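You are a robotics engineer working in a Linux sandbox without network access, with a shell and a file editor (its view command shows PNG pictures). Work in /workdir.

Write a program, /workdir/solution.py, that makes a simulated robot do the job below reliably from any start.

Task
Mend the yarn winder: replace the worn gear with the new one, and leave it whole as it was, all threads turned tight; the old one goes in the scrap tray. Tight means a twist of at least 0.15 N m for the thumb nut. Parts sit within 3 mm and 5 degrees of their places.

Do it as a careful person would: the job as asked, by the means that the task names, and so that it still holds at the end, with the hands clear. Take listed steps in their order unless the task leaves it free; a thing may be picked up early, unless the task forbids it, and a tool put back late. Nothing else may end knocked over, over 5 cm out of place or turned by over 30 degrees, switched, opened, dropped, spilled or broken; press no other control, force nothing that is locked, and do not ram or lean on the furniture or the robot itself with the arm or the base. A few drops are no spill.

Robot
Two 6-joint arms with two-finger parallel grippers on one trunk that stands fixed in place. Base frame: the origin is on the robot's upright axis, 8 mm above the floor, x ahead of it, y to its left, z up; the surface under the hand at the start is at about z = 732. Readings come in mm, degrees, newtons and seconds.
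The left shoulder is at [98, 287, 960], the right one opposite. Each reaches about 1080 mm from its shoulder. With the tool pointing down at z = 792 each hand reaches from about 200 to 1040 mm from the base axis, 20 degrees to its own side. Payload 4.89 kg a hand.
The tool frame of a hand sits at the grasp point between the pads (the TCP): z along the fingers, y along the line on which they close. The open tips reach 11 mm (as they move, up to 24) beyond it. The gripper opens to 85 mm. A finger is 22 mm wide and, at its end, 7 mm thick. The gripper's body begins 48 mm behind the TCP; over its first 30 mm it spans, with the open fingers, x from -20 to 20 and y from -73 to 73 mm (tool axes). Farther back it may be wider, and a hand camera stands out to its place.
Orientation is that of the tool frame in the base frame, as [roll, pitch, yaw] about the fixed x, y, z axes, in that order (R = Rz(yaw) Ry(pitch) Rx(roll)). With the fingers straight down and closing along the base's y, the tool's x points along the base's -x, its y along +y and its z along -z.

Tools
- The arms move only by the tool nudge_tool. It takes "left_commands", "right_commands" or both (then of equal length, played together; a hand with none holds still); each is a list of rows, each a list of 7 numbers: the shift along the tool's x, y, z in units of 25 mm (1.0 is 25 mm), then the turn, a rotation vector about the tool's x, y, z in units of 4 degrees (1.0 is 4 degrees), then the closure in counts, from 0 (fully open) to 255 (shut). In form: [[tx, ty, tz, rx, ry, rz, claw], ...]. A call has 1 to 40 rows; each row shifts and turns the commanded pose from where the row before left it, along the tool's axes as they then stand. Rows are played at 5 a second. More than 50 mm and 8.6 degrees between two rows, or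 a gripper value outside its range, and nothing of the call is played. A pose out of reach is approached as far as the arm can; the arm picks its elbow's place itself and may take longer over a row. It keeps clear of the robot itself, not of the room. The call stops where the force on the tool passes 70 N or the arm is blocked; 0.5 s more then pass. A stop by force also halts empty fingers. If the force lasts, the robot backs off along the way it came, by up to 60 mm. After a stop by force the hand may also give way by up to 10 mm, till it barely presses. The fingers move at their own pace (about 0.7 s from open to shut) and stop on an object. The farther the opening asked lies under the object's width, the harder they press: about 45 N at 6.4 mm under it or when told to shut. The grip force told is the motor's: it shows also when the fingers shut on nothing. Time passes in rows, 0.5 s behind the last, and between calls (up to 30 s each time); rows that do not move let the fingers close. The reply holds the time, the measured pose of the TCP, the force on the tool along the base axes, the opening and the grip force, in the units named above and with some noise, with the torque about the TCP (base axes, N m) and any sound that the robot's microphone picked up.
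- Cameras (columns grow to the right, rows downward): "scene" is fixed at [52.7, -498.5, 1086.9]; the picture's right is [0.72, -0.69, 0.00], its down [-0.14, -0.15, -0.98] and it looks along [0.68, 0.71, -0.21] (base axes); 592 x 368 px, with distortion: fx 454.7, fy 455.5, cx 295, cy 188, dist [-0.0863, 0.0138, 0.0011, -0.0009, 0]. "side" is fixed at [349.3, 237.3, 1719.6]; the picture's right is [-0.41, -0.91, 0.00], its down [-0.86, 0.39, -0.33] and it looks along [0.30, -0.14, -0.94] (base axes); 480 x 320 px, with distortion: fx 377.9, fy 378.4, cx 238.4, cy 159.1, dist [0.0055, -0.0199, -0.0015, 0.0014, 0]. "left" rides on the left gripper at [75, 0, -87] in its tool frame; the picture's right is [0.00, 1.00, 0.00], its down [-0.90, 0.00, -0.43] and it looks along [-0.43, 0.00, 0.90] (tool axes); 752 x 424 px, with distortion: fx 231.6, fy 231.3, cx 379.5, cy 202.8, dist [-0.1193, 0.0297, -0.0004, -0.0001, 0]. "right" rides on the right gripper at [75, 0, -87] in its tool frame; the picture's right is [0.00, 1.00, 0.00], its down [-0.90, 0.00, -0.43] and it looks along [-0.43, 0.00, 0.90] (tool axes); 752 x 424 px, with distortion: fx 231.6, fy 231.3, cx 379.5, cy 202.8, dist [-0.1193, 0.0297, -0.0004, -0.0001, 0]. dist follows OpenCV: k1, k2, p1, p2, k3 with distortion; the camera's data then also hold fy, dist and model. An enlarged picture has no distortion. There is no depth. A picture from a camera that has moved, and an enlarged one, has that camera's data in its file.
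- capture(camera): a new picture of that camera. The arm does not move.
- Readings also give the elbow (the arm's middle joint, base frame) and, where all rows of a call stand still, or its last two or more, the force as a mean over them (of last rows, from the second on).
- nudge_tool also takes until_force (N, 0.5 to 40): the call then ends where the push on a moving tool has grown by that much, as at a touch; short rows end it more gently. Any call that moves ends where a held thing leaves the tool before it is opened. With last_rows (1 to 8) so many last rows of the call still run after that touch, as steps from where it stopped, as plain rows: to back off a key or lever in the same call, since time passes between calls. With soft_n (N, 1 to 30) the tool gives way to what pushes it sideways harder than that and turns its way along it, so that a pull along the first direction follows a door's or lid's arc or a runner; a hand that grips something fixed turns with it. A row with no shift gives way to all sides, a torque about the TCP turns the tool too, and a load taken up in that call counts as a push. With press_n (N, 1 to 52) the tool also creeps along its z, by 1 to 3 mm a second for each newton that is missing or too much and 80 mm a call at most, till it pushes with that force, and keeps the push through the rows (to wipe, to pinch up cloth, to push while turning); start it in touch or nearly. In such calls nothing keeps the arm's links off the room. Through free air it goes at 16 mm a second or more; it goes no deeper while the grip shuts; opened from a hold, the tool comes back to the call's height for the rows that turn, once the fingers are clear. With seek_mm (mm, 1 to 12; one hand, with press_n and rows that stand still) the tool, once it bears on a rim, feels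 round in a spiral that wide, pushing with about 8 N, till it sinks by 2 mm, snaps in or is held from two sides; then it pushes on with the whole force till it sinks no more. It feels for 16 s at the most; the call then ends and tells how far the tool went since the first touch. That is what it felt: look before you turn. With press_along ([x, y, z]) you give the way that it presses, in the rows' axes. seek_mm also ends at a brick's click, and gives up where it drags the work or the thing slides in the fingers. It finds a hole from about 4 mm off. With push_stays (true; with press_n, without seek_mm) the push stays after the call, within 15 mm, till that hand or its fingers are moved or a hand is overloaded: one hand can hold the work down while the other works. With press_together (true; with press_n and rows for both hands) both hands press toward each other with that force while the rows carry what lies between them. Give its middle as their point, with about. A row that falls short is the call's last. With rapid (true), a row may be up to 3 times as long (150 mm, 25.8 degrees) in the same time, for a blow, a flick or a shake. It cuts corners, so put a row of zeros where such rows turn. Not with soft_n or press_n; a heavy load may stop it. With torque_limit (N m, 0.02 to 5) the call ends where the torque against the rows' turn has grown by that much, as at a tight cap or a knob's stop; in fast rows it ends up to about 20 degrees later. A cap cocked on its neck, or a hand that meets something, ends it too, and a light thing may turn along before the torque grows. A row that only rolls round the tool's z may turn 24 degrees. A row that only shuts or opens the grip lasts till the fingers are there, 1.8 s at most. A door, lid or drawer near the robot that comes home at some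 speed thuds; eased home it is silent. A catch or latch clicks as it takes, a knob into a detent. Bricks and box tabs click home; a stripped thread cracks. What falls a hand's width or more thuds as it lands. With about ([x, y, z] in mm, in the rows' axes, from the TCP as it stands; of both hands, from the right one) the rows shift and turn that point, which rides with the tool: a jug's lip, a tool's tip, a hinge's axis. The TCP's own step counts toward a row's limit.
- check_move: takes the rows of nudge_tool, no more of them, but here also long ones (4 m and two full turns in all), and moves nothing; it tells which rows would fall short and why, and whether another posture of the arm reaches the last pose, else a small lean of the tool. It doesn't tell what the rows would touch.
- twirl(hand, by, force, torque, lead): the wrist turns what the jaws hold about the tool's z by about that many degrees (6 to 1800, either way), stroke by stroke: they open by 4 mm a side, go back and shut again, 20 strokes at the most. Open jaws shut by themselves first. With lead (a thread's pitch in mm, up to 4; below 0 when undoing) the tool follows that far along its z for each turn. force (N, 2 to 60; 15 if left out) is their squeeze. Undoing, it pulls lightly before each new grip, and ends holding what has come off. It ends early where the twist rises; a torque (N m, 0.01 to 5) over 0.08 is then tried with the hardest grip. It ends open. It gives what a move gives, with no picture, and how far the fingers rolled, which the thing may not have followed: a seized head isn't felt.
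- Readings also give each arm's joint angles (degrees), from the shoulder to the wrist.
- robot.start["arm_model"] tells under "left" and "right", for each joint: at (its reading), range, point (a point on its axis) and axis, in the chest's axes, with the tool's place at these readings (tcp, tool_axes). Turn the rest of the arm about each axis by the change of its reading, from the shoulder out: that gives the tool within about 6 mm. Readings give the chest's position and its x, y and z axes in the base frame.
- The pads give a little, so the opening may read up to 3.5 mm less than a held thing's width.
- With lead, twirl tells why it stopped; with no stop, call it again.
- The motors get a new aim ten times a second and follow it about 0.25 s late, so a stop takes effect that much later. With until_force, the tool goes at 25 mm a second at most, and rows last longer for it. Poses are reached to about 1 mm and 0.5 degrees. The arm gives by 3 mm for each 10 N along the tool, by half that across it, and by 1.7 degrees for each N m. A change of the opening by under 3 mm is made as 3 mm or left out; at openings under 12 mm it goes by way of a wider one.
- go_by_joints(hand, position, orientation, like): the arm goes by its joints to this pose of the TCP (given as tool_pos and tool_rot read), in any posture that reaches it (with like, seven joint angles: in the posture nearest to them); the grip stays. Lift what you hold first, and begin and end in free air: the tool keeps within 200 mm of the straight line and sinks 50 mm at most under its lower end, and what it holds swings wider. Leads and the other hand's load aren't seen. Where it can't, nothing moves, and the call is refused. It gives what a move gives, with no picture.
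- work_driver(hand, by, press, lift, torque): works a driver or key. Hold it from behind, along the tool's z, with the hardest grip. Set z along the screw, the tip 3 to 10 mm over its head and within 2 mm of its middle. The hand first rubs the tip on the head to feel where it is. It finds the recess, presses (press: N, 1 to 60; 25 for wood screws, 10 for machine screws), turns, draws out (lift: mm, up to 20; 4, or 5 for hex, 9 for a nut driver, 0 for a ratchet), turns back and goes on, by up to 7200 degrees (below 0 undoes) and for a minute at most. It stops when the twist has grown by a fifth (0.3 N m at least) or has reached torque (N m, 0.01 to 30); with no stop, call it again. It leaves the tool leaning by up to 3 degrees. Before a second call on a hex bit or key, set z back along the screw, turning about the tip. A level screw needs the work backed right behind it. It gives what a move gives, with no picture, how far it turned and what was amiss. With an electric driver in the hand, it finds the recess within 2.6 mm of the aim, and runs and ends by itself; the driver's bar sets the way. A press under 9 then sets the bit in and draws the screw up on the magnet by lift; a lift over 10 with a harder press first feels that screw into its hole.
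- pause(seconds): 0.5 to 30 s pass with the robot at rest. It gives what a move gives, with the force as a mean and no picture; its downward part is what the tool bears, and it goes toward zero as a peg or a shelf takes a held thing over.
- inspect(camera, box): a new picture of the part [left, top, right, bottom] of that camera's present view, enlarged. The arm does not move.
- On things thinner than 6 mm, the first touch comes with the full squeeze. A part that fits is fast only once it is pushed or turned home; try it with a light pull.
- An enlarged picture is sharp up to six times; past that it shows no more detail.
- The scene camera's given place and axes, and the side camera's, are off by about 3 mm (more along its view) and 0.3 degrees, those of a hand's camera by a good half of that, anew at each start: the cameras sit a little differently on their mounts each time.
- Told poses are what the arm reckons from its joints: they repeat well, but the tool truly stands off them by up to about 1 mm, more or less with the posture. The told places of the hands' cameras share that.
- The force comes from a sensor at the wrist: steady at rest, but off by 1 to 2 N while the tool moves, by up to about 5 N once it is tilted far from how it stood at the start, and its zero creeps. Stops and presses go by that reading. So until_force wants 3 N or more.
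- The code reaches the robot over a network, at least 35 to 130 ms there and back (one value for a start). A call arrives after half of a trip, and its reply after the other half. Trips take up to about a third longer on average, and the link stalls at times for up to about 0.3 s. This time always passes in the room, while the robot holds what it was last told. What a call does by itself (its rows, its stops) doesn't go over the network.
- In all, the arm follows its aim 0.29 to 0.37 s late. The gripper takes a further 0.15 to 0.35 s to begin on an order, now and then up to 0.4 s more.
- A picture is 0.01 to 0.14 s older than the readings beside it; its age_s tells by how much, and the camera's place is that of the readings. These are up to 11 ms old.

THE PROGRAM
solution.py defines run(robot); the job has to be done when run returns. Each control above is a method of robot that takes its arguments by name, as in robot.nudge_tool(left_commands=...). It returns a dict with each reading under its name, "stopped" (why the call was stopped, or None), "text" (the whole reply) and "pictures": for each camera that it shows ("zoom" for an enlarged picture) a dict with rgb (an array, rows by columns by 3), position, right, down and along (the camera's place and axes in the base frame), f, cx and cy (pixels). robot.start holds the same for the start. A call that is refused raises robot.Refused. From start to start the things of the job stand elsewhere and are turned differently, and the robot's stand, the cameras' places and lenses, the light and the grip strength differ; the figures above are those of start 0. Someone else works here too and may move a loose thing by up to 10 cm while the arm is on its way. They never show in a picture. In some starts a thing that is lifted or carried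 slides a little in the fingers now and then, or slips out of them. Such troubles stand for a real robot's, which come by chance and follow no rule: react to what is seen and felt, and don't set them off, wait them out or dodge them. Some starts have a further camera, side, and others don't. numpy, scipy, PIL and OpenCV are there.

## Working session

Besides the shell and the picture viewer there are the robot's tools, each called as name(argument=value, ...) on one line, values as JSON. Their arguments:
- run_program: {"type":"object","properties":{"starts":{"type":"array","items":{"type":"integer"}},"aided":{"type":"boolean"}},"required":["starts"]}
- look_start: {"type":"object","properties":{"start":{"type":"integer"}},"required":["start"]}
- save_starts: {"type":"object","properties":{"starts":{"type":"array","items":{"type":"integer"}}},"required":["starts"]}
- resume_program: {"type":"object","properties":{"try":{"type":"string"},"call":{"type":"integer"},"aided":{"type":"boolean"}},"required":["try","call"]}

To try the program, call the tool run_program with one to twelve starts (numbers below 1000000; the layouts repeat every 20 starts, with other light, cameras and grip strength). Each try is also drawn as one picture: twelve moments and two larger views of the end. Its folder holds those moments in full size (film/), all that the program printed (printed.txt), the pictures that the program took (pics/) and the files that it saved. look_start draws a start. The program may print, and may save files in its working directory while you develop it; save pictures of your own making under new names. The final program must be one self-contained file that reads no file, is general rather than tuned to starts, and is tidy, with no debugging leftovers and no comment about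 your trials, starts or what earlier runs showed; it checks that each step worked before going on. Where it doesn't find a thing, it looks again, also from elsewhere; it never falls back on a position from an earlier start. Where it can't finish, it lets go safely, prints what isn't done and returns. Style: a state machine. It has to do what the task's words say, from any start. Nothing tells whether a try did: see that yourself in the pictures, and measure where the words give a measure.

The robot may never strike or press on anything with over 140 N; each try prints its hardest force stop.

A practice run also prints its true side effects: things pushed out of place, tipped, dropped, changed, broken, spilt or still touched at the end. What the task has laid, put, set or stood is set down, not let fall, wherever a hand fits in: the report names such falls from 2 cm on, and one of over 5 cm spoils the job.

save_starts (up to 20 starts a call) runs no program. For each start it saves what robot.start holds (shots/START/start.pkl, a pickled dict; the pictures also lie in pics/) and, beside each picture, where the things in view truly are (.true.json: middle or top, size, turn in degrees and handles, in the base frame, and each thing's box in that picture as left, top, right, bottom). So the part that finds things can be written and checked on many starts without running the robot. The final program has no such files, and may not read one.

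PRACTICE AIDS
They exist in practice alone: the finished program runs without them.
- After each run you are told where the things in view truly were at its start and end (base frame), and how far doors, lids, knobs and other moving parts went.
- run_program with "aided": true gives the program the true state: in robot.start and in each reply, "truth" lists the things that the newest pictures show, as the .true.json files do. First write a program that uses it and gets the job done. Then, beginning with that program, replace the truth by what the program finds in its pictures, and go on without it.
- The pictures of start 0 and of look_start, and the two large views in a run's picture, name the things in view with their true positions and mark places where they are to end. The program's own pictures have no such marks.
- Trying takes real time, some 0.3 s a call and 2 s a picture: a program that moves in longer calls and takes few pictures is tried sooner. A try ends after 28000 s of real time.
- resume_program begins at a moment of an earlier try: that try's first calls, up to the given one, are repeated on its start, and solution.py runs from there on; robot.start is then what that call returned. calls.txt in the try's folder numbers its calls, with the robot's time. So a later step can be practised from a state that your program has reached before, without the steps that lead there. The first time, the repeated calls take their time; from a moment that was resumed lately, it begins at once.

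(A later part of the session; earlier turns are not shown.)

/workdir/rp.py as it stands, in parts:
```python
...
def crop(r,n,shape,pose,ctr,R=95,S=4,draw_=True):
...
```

View /workdir/pics/ends.png

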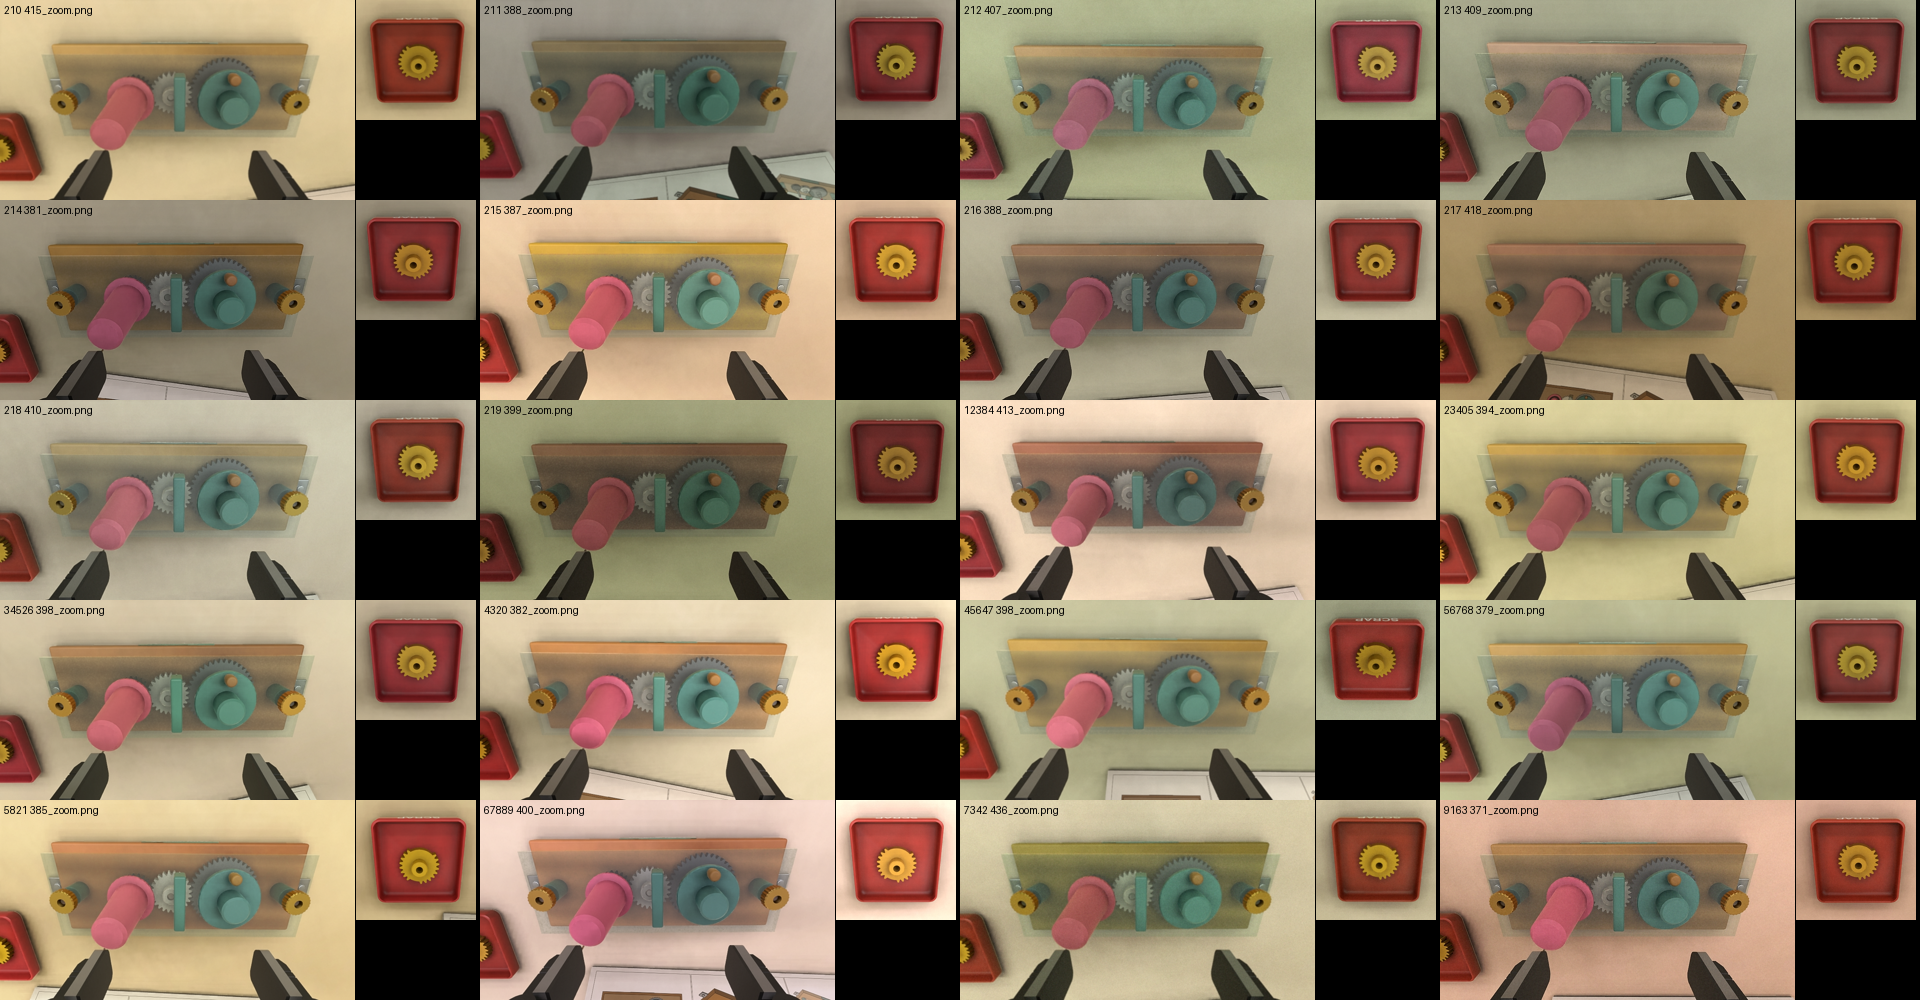

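run_program(starts=[301017,412009,523012,634004,745007,856010,967011,178013,289019,390016,801001,912018], aided=false)

```text
start 301017: the program ran to its end; ended at 777 s after 350 calls; force stops 0; side effects: none; picture: runs/024_start301017/film.png
truly, at the start (base frame, mm): large gear middle [695.0, -100.0, 766.0], turned -103.0 degrees; small gear middle [671.0, -205.0, 766.0], turned -103.0 degrees; new gear middle [542.0, -240.0, 748.0], turned -101.0 degrees; gear cover middle [683.0, -153.0, 793.0], turned -103.0 degrees; thumb nut middle [711.0, -31.0, 793.0], turned -103.0 degrees; thumb nut middle [655.0, -275.0, 793.0], turned -103.0 degrees; hand wheel middle [695.0, -100.0, 804.0], turned -103.0 degrees; winding cone middle [671.0, -205.0, 827.0], turned -103.0 degrees; worn gear middle [681.0, -163.0, 766.0], turned -103.0 degrees; scrap tray top [707.0, -446.0, 740.0], turned -103.0 degrees; scrap tray middle [707.0, -446.0, 747.0], turned -103.0 degrees
truly, at the end (base frame, mm): large gear middle [695.0, -100.0, 766.0], turned -103.0 degrees; small gear middle [671.0, -205.0, 766.0], turned -103.0 degrees; new gear middle [681.0, -163.0, 766.0], turned -103.0 degrees; gear cover middle [683.0, -153.0, 793.0], turned -103.0 degrees; thumb nut middle [711.0, -31.0, 793.0], turned 122.0 degrees; thumb nut middle [655.0, -275.0, 793.0], turned 9.0 degrees; hand wheel middle [695.0, -100.0, 804.0], turned -103.0 degrees; winding cone middle [671.0, -205.0, 827.0], turned -103.0 degrees; worn gear middle [706.0, -445.0, 752.0], turned -103.0 degrees; scrap tray top [707.0, -446.0, 740.0], turned -103.0 degrees; scrap tray middle [707.0, -446.0, 747.0], turned -103.0 degrees
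The right thumb nut is tight at 0.46 N m.
The left thumb nut is tight at 0.36 N m.
The winder is mended, and the worn gear is in the scrap tray.

start 412009: the program ran to its end; ended at 810 s after 348 calls; force stops 0; side effects: none; picture: runs/024_start412009/film.png
truly, at the start (base frame, mm): large gear middle [789.0, 117.0, 779.0], turned -101.0 degrees; small gear middle [767.0, 11.0, 779.0], turned -101.0 degrees; new gear middle [621.0, 76.0, 761.0], turned 94.0 degrees; gear cover middle [778.0, 64.0, 806.0], turned -101.0 degrees; thumb nut middle [803.0, 186.0, 806.0], turned -101.0 degrees; thumb nut middle [753.0, -59.0, 806.0], turned -101.0 degrees; hand wheel middle [789.0, 117.0, 817.0], turned -101.0 degrees; winding cone middle [767.0, 11.0, 841.0], turned -101.0 degrees; worn gear middle [776.0, 54.0, 779.0], turned -101.0 degrees; scrap tray top [811.0, -229.0, 753.0], turned -101.0 degrees
truly, at the end (base frame, mm): large gear middle [789.0, 117.0, 779.0], turned -101.0 degrees; small gear middle [767.0, 11.0, 779.0], turned -101.0 degrees; new gear middle [777.0, 54.0, 779.0], turned 94.0 degrees; gear cover middle [779.0, 64.0, 806.0], turned -102.0 degrees; thumb nut middle [803.0, 186.0, 806.0], turned -14.0 degrees; thumb nut middle [753.0, -59.0, 806.0], turned 10.0 degrees; hand wheel middle [789.0, 117.0, 817.0], turned -101.0 degrees; winding cone middle [767.0, 11.0, 841.0], turned -101.0 degrees; worn gear middle [808.0, -228.0, 765.0], turned -104.0 degrees; scrap tray top [811.0, -229.0, 753.0], turned -101.0 degrees
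The right thumb nut is tight at 0.35 N m.
The left thumb nut is tight at 0.43 N m.
The winder is mended, and the worn gear is in the scrap tray.

start 523012: the program ran to its end; ended at 790 s after 364 calls; force stops 0; side effects: none; picture: runs/024_start523012/film.png
truly, at the start (base frame, mm): large gear middle [634.0, 166.0, 763.0], turned -88.0 degrees; small gear middle [638.0, 59.0, 763.0], turned -88.0 degrees; new gear middle [772.0, 140.0, 745.0], turned 20.0 degrees; gear cover middle [636.0, 113.0, 790.0], turned -88.0 degrees; thumb nut middle [631.0, 237.0, 790.0], turned -88.0 degrees; thumb nut middle [640.0, -12.0, 790.0], turned -88.0 degrees; hand wheel middle [634.0, 166.0, 801.0], turned -88.0 degrees; winding cone middle [638.0, 59.0, 824.0], turned -88.0 degrees; worn gear middle [636.0, 103.0, 763.0], turned -88.0 degrees; scrap tray top [736.0, -164.0, 737.0], turned -88.0 degrees; scrap tray middle [736.0, -164.0, 744.0], turned -88.0 degrees
truly, at the end (base frame, mm): large gear middle [634.0, 166.0, 763.0], turned -88.0 degrees; small gear middle [638.0, 59.0, 763.0], turned -88.0 degrees; new gear middle [636.0, 102.0, 763.0], turned 18.0 degrees; gear cover middle [635.0, 112.0, 790.0], turned -88.0 degrees; thumb nut middle [631.0, 237.0, 790.0], turned 123.0 degrees; thumb nut middle [640.0, -12.0, 790.0], turned 144.0 degrees; hand wheel middle [634.0, 166.0, 801.0], turned -89.0 degrees; winding cone middle [638.0, 59.0, 824.0], turned -89.0 degrees; worn gear middle [735.0, -164.0, 749.0], turned -88.0 degrees; scrap tray top [736.0, -164.0, 737.0], turned -88.0 degrees
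The right thumb nut is tight at 0.47 N m.
The left thumb nut is tight at 0.30 N m.
The winder is mended, and the worn gear is in the scrap tray.

start 634004: the program ran to its end; ended at 759 s after 345 calls; force stops 0; side effects: none; picture: runs/024_start634004/film.png
truly, at the start (base frame, mm): large gear middle [778.0, 57.0, 777.0], turned -103.0 degrees; small gear middle [753.0, -48.0, 777.0], turned -103.0 degrees; new gear middle [802.0, 258.0, 759.0], turned 56.0 degrees; gear cover middle [766.0, 5.0, 804.0], turned -103.0 degrees; thumb nut middle [794.0, 126.0, 804.0], turned -103.0 degrees; thumb nut middle [737.0, -117.0, 804.0], turned -103.0 degrees; hand wheel middle [778.0, 57.0, 815.0], turned -103.0 degrees; winding cone middle [753.0, -48.0, 839.0], turned -103.0 degrees; worn gear middle [764.0, -5.0, 777.0], turned -103.0 degrees; scrap tray top [789.0, -288.0, 751.0], turned -103.0 degrees; scrap tray middle [789.0, -288.0, 758.0], turned -103.0 degrees
truly, at the end (base frame, mm): large gear middle [778.0, 57.0, 777.0], turned -103.0 degrees; small gear middle [753.0, -48.0, 777.0], turned -103.0 degrees; new gear middle [764.0, -5.0, 777.0], turned 62.0 degrees; gear cover middle [767.0, 5.0, 804.0], turned -103.0 degrees; thumb nut middle [794.0, 126.0, 804.0], turned 122.0 degrees; thumb nut middle [737.0, -117.0, 804.0], turned 133.0 degrees; hand wheel middle [778.0, 57.0, 815.0], turned -103.0 degrees; winding cone middle [753.0, -48.0, 839.0], turned -103.0 degrees; worn gear middle [788.0, -286.0, 763.0], turned -104.0 degrees; scrap tray top [789.0, -288.0, 751.0], turned -103.0 degrees
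The right thumb nut is tight at 0.46 N m.
The left thumb nut is tight at 0.49 N m.
The winder is mended, and the worn gear is in the scrap tray.

start 745007: the program ran to its end; ended at 828 s after 363 calls; force stops 0; side effects: none; picture: runs/024_start745007/film.png
truly, at the start (base frame, mm): large gear middle [750.0, 113.0, 779.0], turned -77.0 degrees; small gear middle [774.0, 8.0, 779.0], turned -77.0 degrees; new gear middle [655.0, 255.0, 761.0], turned -6.0 degrees; gear cover middle [762.0, 60.0, 806.0], turned -77.0 degrees; thumb nut middle [734.0, 182.0, 806.0], turned -77.0 degrees; thumb nut middle [790.0, -62.0, 806.0], turned -77.0 degrees; hand wheel middle [750.0, 113.0, 817.0], turned -77.0 degrees; winding cone middle [774.0, 8.0, 840.0], turned -77.0 degrees; worn gear middle [764.0, 51.0, 779.0], turned -77.0 degrees; scrap tray top [913.0, -193.0, 753.0], turned -77.0 degrees
truly, at the end (base frame, mm): large gear middle [750.0, 113.0, 779.0], turned -77.0 degrees; small gear middle [774.0, 8.0, 779.0], turned -77.0 degrees; new gear middle [765.0, 51.0, 779.0], turned -2.0 degrees; gear cover middle [762.0, 60.0, 806.0], turned -77.0 degrees; thumb nut middle [734.0, 182.0, 806.0], turned 148.0 degrees; thumb nut middle [790.0, -62.0, 806.0], turned 31.0 degrees; hand wheel middle [750.0, 113.0, 817.0], turned -77.0 degrees; winding cone middle [774.0, 8.0, 840.0], turned -77.0 degrees; worn gear middle [910.0, -193.0, 765.0], turned -78.0 degrees; scrap tray top [913.0, -193.0, 753.0], turned -77.0 degrees
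The right thumb nut is tight at 0.46 N m.
The left thumb nut is tight at 0.39 N m.
hand wheel, carry: stopped in row 5 (left hand): the held thing left the tool; the commanded pose is now the measured one
The winder is mended, and the worn gear is in the scrap tray.

start 856010: the program ran to its end; ended at 844 s after 356 calls; force stops 0; side effects: none; picture: runs/024_start856010/film.png
truly, at the start (base frame, mm): large gear middle [735.0, -90.0, 764.0], turned -95.0 degrees; small gear middle [726.0, -197.0, 764.0], turned -95.0 degrees; new gear middle [850.0, 57.0, 746.0], turned 60.0 degrees; gear cover middle [730.0, -144.0, 791.0], turned -95.0 degrees; thumb nut middle [741.0, -19.0, 791.0], turned -95.0 degrees; thumb nut middle [720.0, -268.0, 791.0], turned -95.0 degrees; hand wheel middle [735.0, -90.0, 802.0], turned -95.0 degrees; winding cone middle [726.0, -197.0, 825.0], turned -95.0 degrees; worn gear middle [730.0, -154.0, 764.0], turned -95.0 degrees; scrap tray top [796.0, -430.0, 738.0], turned -95.0 degrees; scrap tray middle [796.0, -430.0, 745.0], turned -95.0 degrees
truly, at the end (base frame, mm): large gear middle [735.0, -90.0, 764.0], turned -95.0 degrees; small gear middle [726.0, -197.0, 764.0], turned -95.0 degrees; new gear middle [730.0, -154.0, 764.0], turned 56.0 degrees; gear cover middle [730.0, -143.0, 791.0], turned -95.0 degrees; thumb nut middle [741.0, -19.0, 791.0], turned 136.0 degrees; thumb nut middle [720.0, -268.0, 791.0], turned 142.0 degrees; hand wheel middle [735.0, -90.0, 802.0], turned -96.0 degrees; winding cone middle [726.0, -197.0, 825.0], turned -95.0 degrees; worn gear middle [798.0, -430.0, 750.0], turned -96.0 degrees; scrap tray top [796.0, -430.0, 738.0], turned -95.0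 degrees
The right thumb nut is tight at 0.43 N m.
The left thumb nut is tight at 0.43 N m.
hand wheel, carry: stopped in row 8 (right hand): the held thing left the tool; the commanded pose is now the measured one
The winder is mended, and the worn gear is in the scrap tray.

start 967011: the program ran to its end; ended at 770 s after 347 calls; force stops 0; side effects: none; picture: runs/024_start967011/film.png
truly, at the start (base frame, mm): large gear middle [696.0, 154.0, 768.0], turned -83.0 degrees; small gear middle [708.0, 46.0, 768.0], turned -83.0 degrees; new gear middle [621.0, 452.0, 750.0], turned 64.0 degrees; gear cover middle [702.0, 100.0, 795.0], turned -83.0 degrees; thumb nut middle [687.0, 224.0, 795.0], turned -83.0 degrees; thumb nut middle [717.0, -24.0, 795.0], turned -83.0 degrees; hand wheel middle [696.0, 154.0, 806.0], turned -83.0 degrees; winding cone middle [708.0, 46.0, 830.0], turned -83.0 degrees; worn gear middle [703.0, 90.0, 768.0], turned -83.0 degrees; scrap tray top [824.0, -167.0, 742.0], turned -83.0 degrees; scrap tray middle [824.0, -167.0, 749.0], turned -83.0 degrees
truly, at the end (base frame, mm): large gear middle [696.0, 154.0, 768.0], turned -83.0 degrees; small gear middle [708.0, 46.0, 768.0], turned -83.0 degrees; new gear middle [703.0, 90.0, 768.0], turned 67.0 degrees; gear cover middle [702.0, 100.0, 795.0], turned -83.0 degrees; thumb nut middle [687.0, 224.0, 795.0], turned 146.0 degrees; thumb nut middle [717.0, -24.0, 795.0], turned 154.0 degrees; hand wheel middle [696.0, 154.0, 806.0], turned -83.0 degrees; winding cone middle [708.0, 46.0, 830.0], turned -83.0 degrees; worn gear middle [822.0, -167.0, 754.0], turned -84.0 degrees; scrap tray top [824.0, -167.0, 742.0], turned -83.0 degrees
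The right thumb nut is tight at 0.52 N m.
The left thumb nut is tight at 0.45 N m.
The winder is mended, and the worn gear is in the scrap tray.

start 178013: the program ran to its end; ended at 774 s after 339 calls; force stops 0; side effects: none; picture: runs/024_start178013/film.png
truly, at the start (base frame, mm): large gear middle [717.0, -117.0, 768.0], turned -99.0 degrees; small gear middle [699.0, -223.0, 768.0], turned -99.0 degrees; new gear middle [779.0, 55.0, 750.0], turned 75.0 degrees; gear cover middle [708.0, -170.0, 794.0], turned -99.0 degrees; thumb nut middle [728.0, -47.0, 794.0], turned -99.0 degrees; thumb nut middle [688.0, -293.0, 794.0], turned -99.0 degrees; hand wheel middle [717.0, -117.0, 805.0], turned -99.0 degrees; winding cone middle [699.0, -223.0, 829.0], turned -99.0 degrees; worn gear middle [706.0, -180.0, 768.0], turned -99.0 degrees; scrap tray top [752.0, -461.0, 741.0], turned -99.0 degrees; scrap tray middle [752.0, -461.0, 748.0], turned -99.0 degrees
truly, at the end (base frame, mm): large gear middle [717.0, -117.0, 768.0], turned -99.0 degrees; small gear middle [699.0, -223.0, 768.0], turned -99.0 degrees; new gear middle [707.0, -180.0, 768.0], turned 80.0 degrees; gear cover middle [708.0, -170.0, 794.0], turned -99.0 degrees; thumb nut middle [728.0, -47.0, 794.0], turned 125.0 degrees; thumb nut middle [688.0, -293.0, 794.0], turned -1.0 degrees; hand wheel middle [717.0, -117.0, 805.0], turned -99.0 degrees; winding cone middle [699.0, -223.0, 829.0], turned -99.0 degrees; worn gear middle [751.0, -460.0, 754.0], turned -100.0 degrees; scrap tray top [752.0, -461.0, 741.0], turned -99.0 degrees; scrap tray middle [752.0, -461.0, 748.0], turned -99.0 degrees
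The right thumb nut is tight at 0.35 N m.
The left thumb nut is tight at 0.44 N m.
The winder is mended, and the worn gear is in the scrap tray.

start 289019: the program ran to its end; ended at 739 s after 340 calls; force stops 0; side effects: none; picture: runs/024_start289019/film.png
truly, at the start (base frame, mm): large gear middle [649.0, 14.0, 775.0], turned -96.0 degrees; small gear middle [637.0, -93.0, 775.0], turned -96.0 degrees; new gear middle [786.0, 74.0, 757.0], turned 112.0 degrees; gear cover middle [643.0, -39.0, 802.0], turned -96.0 degrees; thumb nut middle [657.0, 85.0, 802.0], turned -96.0 degrees; thumb nut middle [629.0, -164.0, 802.0], turned -96.0 degrees; hand wheel middle [649.0, 14.0, 813.0], turned -96.0 degrees; winding cone middle [637.0, -93.0, 837.0], turned -96.0 degrees; worn gear middle [642.0, -49.0, 775.0], turned -96.0 degrees; scrap tray top [700.0, -328.0, 749.0], turned -96.0 degrees; scrap tray middle [700.0, -328.0, 756.0], turned -96.0 degrees
truly, at the end (base frame, mm): large gear middle [649.0, 14.0, 775.0], turned -96.0 degrees; small gear middle [637.0, -93.0, 775.0], turned -96.0 degrees; new gear middle [642.0, -49.0, 775.0], turned 109.0 degrees; gear cover middle [642.0, -39.0, 802.0], turned -97.0 degrees; thumb nut middle [657.0, 85.0, 802.0], turned 114.0 degrees; thumb nut middle [629.0, -164.0, 802.0], turned 136.0 degrees; hand wheel middle [649.0, 14.0, 813.0], turned -96.0 degrees; winding cone middle [637.0, -93.0, 837.0], turned -96.0 degrees; worn gear middle [700.0, -326.0, 761.0], turned -97.0 degrees; scrap tray top [700.0, -328.0, 749.0], turned -96.0 degrees; scrap tray middle [700.0, -328.0, 756.0], turned -96.0 degrees
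The right thumb nut is tight at 0.39 N m.
The left thumb nut is tight at 0.38 N m.
The winder is mended, and the worn gear is in the scrap tray.

start 390016: the program ran to its end; ended at 728 s after 321 calls; force stops 0; side effects: none; picture: runs/024_start390016/film.png
truly, at the start (base frame, mm): large gear middle [634.0, -57.0, 773.0], turned -99.0 degrees; small gear middle [618.0, -163.0, 773.0], turned -99.0 degrees; new gear middle [610.0, 194.0, 755.0], turned 128.0 degrees; gear cover middle [626.0, -110.0, 800.0], turned -99.0 degrees; thumb nut middle [644.0, 14.0, 800.0], turned -99.0 degrees; thumb nut middle [607.0, -234.0, 800.0], turned -99.0 degrees; hand wheel middle [634.0, -57.0, 811.0], turned -99.0 degrees; winding cone middle [618.0, -163.0, 834.0], turned -99.0 degrees; worn gear middle [624.0, -120.0, 773.0], turned -99.0 degrees; scrap tray top [673.0, -400.0, 747.0], turned -99.0 degrees; scrap tray middle [673.0, -400.0, 754.0], turned -99.0 degrees
truly, at the end (base frame, mm): large gear middle [634.0, -57.0, 773.0], turned -99.0 degrees; small gear middle [618.0, -163.0, 773.0], turned -99.0 degrees; new gear middle [624.0, -120.0, 773.0], turned 127.0 degrees; gear cover middle [626.0, -110.0, 800.0], turned -99.0 degrees; thumb nut middle [644.0, 14.0, 800.0], turned 112.0 degrees; thumb nut middle [607.0, -234.0, 800.0], turned 13.0 degrees; hand wheel middle [634.0, -57.0, 811.0], turned -98.0 degrees; winding cone middle [618.0, -163.0, 834.0], turned -98.0 degrees; worn gear middle [672.0, -399.0, 759.0], turned -99.0 degrees; scrap tray top [673.0, -400.0, 747.0], turned -99.0 degrees; scrap tray middle [673.0, -400.0, 754.0], turned -99.0 degrees
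The right thumb nut is tight at 0.36 N m.
The left thumb nut is tight at 0.46 N m.
The winder is mended, and the worn gear is in the scrap tray.

start 801001: the program ran to its end; ended at 808 s after 349 calls; force stops 0; side effects: none; picture: runs/024_start801001/film.png
truly, at the start (base frame, mm): large gear middle [602.0, 12.0, 762.0], turned -94.0 degrees; small gear middle [595.0, -95.0, 762.0], turned -94.0 degrees; new gear middle [784.0, 192.0, 744.0], turned -72.0 degrees; gear cover middle [598.0, -41.0, 789.0], turned -94.0 degrees; thumb nut middle [606.0, 83.0, 789.0], turned -94.0 degrees; thumb nut middle [590.0, -166.0, 789.0], turned -94.0 degrees; hand wheel middle [602.0, 12.0, 800.0], turned -94.0 degrees; winding cone middle [595.0, -95.0, 824.0], turned -94.0 degrees; worn gear middle [598.0, -51.0, 762.0], turned -94.0 degrees; scrap tray top [670.0, -327.0, 736.0], turned -94.0 degrees; scrap tray middle [670.0, -327.0, 743.0], turned -94.0 degrees
truly, at the end (base frame, mm): large gear middle [602.0, 12.0, 762.0], turned -94.0 degrees; small gear middle [595.0, -95.0, 762.0], turned -94.0 degrees; new gear middle [598.0, -51.0, 762.0], turned -78.0 degrees; gear cover middle [598.0, -41.0, 789.0], turned -94.0 degrees; thumb nut middle [606.0, 83.0, 789.0], turned 9.0 degrees; thumb nut middle [590.0, -166.0, 789.0], turned 127.0 degrees; hand wheel middle [602.0, 12.0, 800.0], turned -95.0 degrees; winding cone middle [595.0, -95.0, 824.0], turned -94.0 degrees; worn gear middle [669.0, -326.0, 748.0], turned -94.0 degrees; scrap tray top [670.0, -327.0, 736.0], turned -94.0 degrees; scrap tray middle [670.0, -327.0, 743.0], turned -94.0 degrees
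The right thumb nut is tight at 0.42 N m.
The left thumb nut is tight at 0.40 N m.
hand wheel, carry: stopped in row 7 (left hand): the held thing left the tool; the commanded pose is now the measured one
The winder is mended, and the worn gear is in the scrap tray.

start 912018: the program ran to its end; ended at 922 s after 381 calls; force stops 0; side effects: none; picture: runs/024_start912018/film.png
truly, at the start (base frame, mm): large gear middle [709.0, 84.0, 761.0], turned -82.0 degrees; small gear middle [723.0, -23.0, 761.0], turned -82.0 degrees; new gear middle [714.0, 262.0, 743.0], turned -50.0 degrees; gear cover middle [716.0, 30.0, 788.0], turned -82.0 degrees; thumb nut middle [699.0, 154.0, 788.0], turned -82.0 degrees; thumb nut middle [732.0, -94.0, 788.0], turned -82.0 degrees; hand wheel middle [709.0, 84.0, 799.0], turned -82.0 degrees; winding cone middle [723.0, -23.0, 823.0], turned -82.0 degrees; worn gear middle [717.0, 20.0, 761.0], turned -82.0 degrees; scrap tray top [842.0, -235.0, 735.0], turned -82.0 degrees
truly, at the end (base frame, mm): large gear middle [709.0, 84.0, 761.0], turned -82.0 degrees; small gear middle [723.0, -23.0, 761.0], turned -82.0 degrees; new gear middle [717.0, 21.0, 761.0], turned -53.0 degrees; gear cover middle [716.0, 30.0, 788.0], turned -82.0 degrees; thumb nut middle [699.0, 154.0, 788.0], turned 147.0 degrees; thumb nut middle [732.0, -94.0, 788.0], turned 102.0 degrees; hand wheel middle [709.0, 84.0, 799.0], turned -82.0 degrees; winding cone middle [723.0, -23.0, 823.0], turned -82.0 degrees; worn gear middle [840.0, -235.0, 747.0], turned -83.0 degrees; scrap tray top [842.0, -235.0, 735.0], turned -82.0 degrees
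right thumb nut, carry: stopped in row 24 (right hand): the held thing left the tool; the commanded pose is now the measured one
right thumb nut, grasp: it is no longer between the fingers
The right thumb nut is tight at 0.52 N m.
The left thumb nut is tight at 0.37 N m.
The winder is mended, and the worn gear is in the scrap tray.
```

```bash
cd /workdir && cmp solution.py runs/024_start912018/solution.py && cmp solution.py runs/022_start210/solution.py && echo "same file"; grep -v "is tight at\|is mended" runs/02[234]_start*/printed.txt | cut -c1-130; grep -ho "tight at [0-9.]*" runs/02[234]_start*/printed.txt | sort | sed -n '1p;$p;$='; python3 - <<'E'
import glob
from PIL import Image,ImageDraw
ds=sorted(glob.glob('runs/024_start*'))
M=Image.new('RGB',(4*480,3*200))
for i,d in enumerate(ds):
    fs=sorted(glob.glob(d+'/pics/*zoom.png'))
    a=Image.open(fs[-1]).convert('RGB').resize((355,200))
    b=Image.open(fs[-2]).convert('RGB'); w,h=b.size; b=b.crop((w//2-h//2,0,w//2+h//2,h)).resize((120,120))
    ImageDraw.Draw(a).text((4,4),d.split('start')[1],fill='black')
    M.paste(a,(480*(i%4),200*(i//4))); M.paste(b,(480*(i%4)+356,200*(i//4)))
M.save('pics/ends2.png')
E
```

```text
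same file
runs/022_start210/printed.txt:winding cone, carry: stopped in row 11 (right hand): the held thing left the tool; the commanded pos
runs/022_start218/printed.txt:hand wheel, carry: stopped in row 6 (left hand): the held thing left the tool; the commanded pose is
runs/023_start45647/printed.txt:left thumb nut, carry: stopped in row 4 (left hand): the held thing left the tool; the commanded p
runs/023_start7342/printed.txt:left thumb nut, align: it has slid too far in the fingers
runs/024_start745007/printed.txt:hand wheel, carry: stopped in row 5 (left hand): the held thing left the tool; the commanded pose
runs/024_start801001/printed.txt:hand wheel, carry: stopped in row 7 (left hand): the held thing left the tool; the commanded pose
runs/024_start856010/printed.txt:hand wheel, carry: stopped in row 8 (right hand): the held thing left the tool; the commanded pos
runs/024_start912018/printed.txt:right thumb nut, carry: stopped in row 24 (right hand): the held thing left the tool; the command
runs/024_start912018/printed.txt:right thumb nut, grasp: it is no longer between the fingers
tight at 0.30
tight at 0.52
64
```

View /workdir/pics/ends2.png

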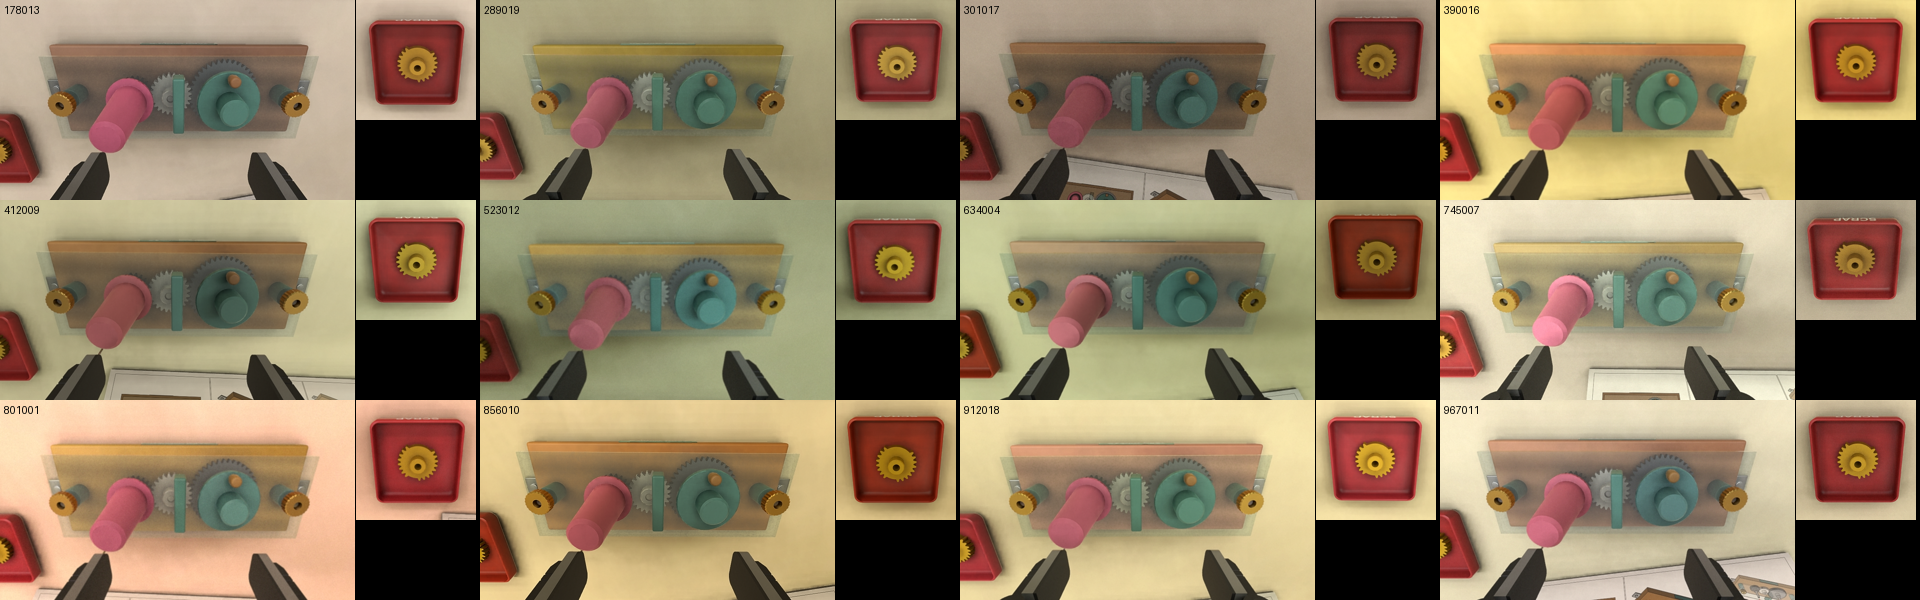

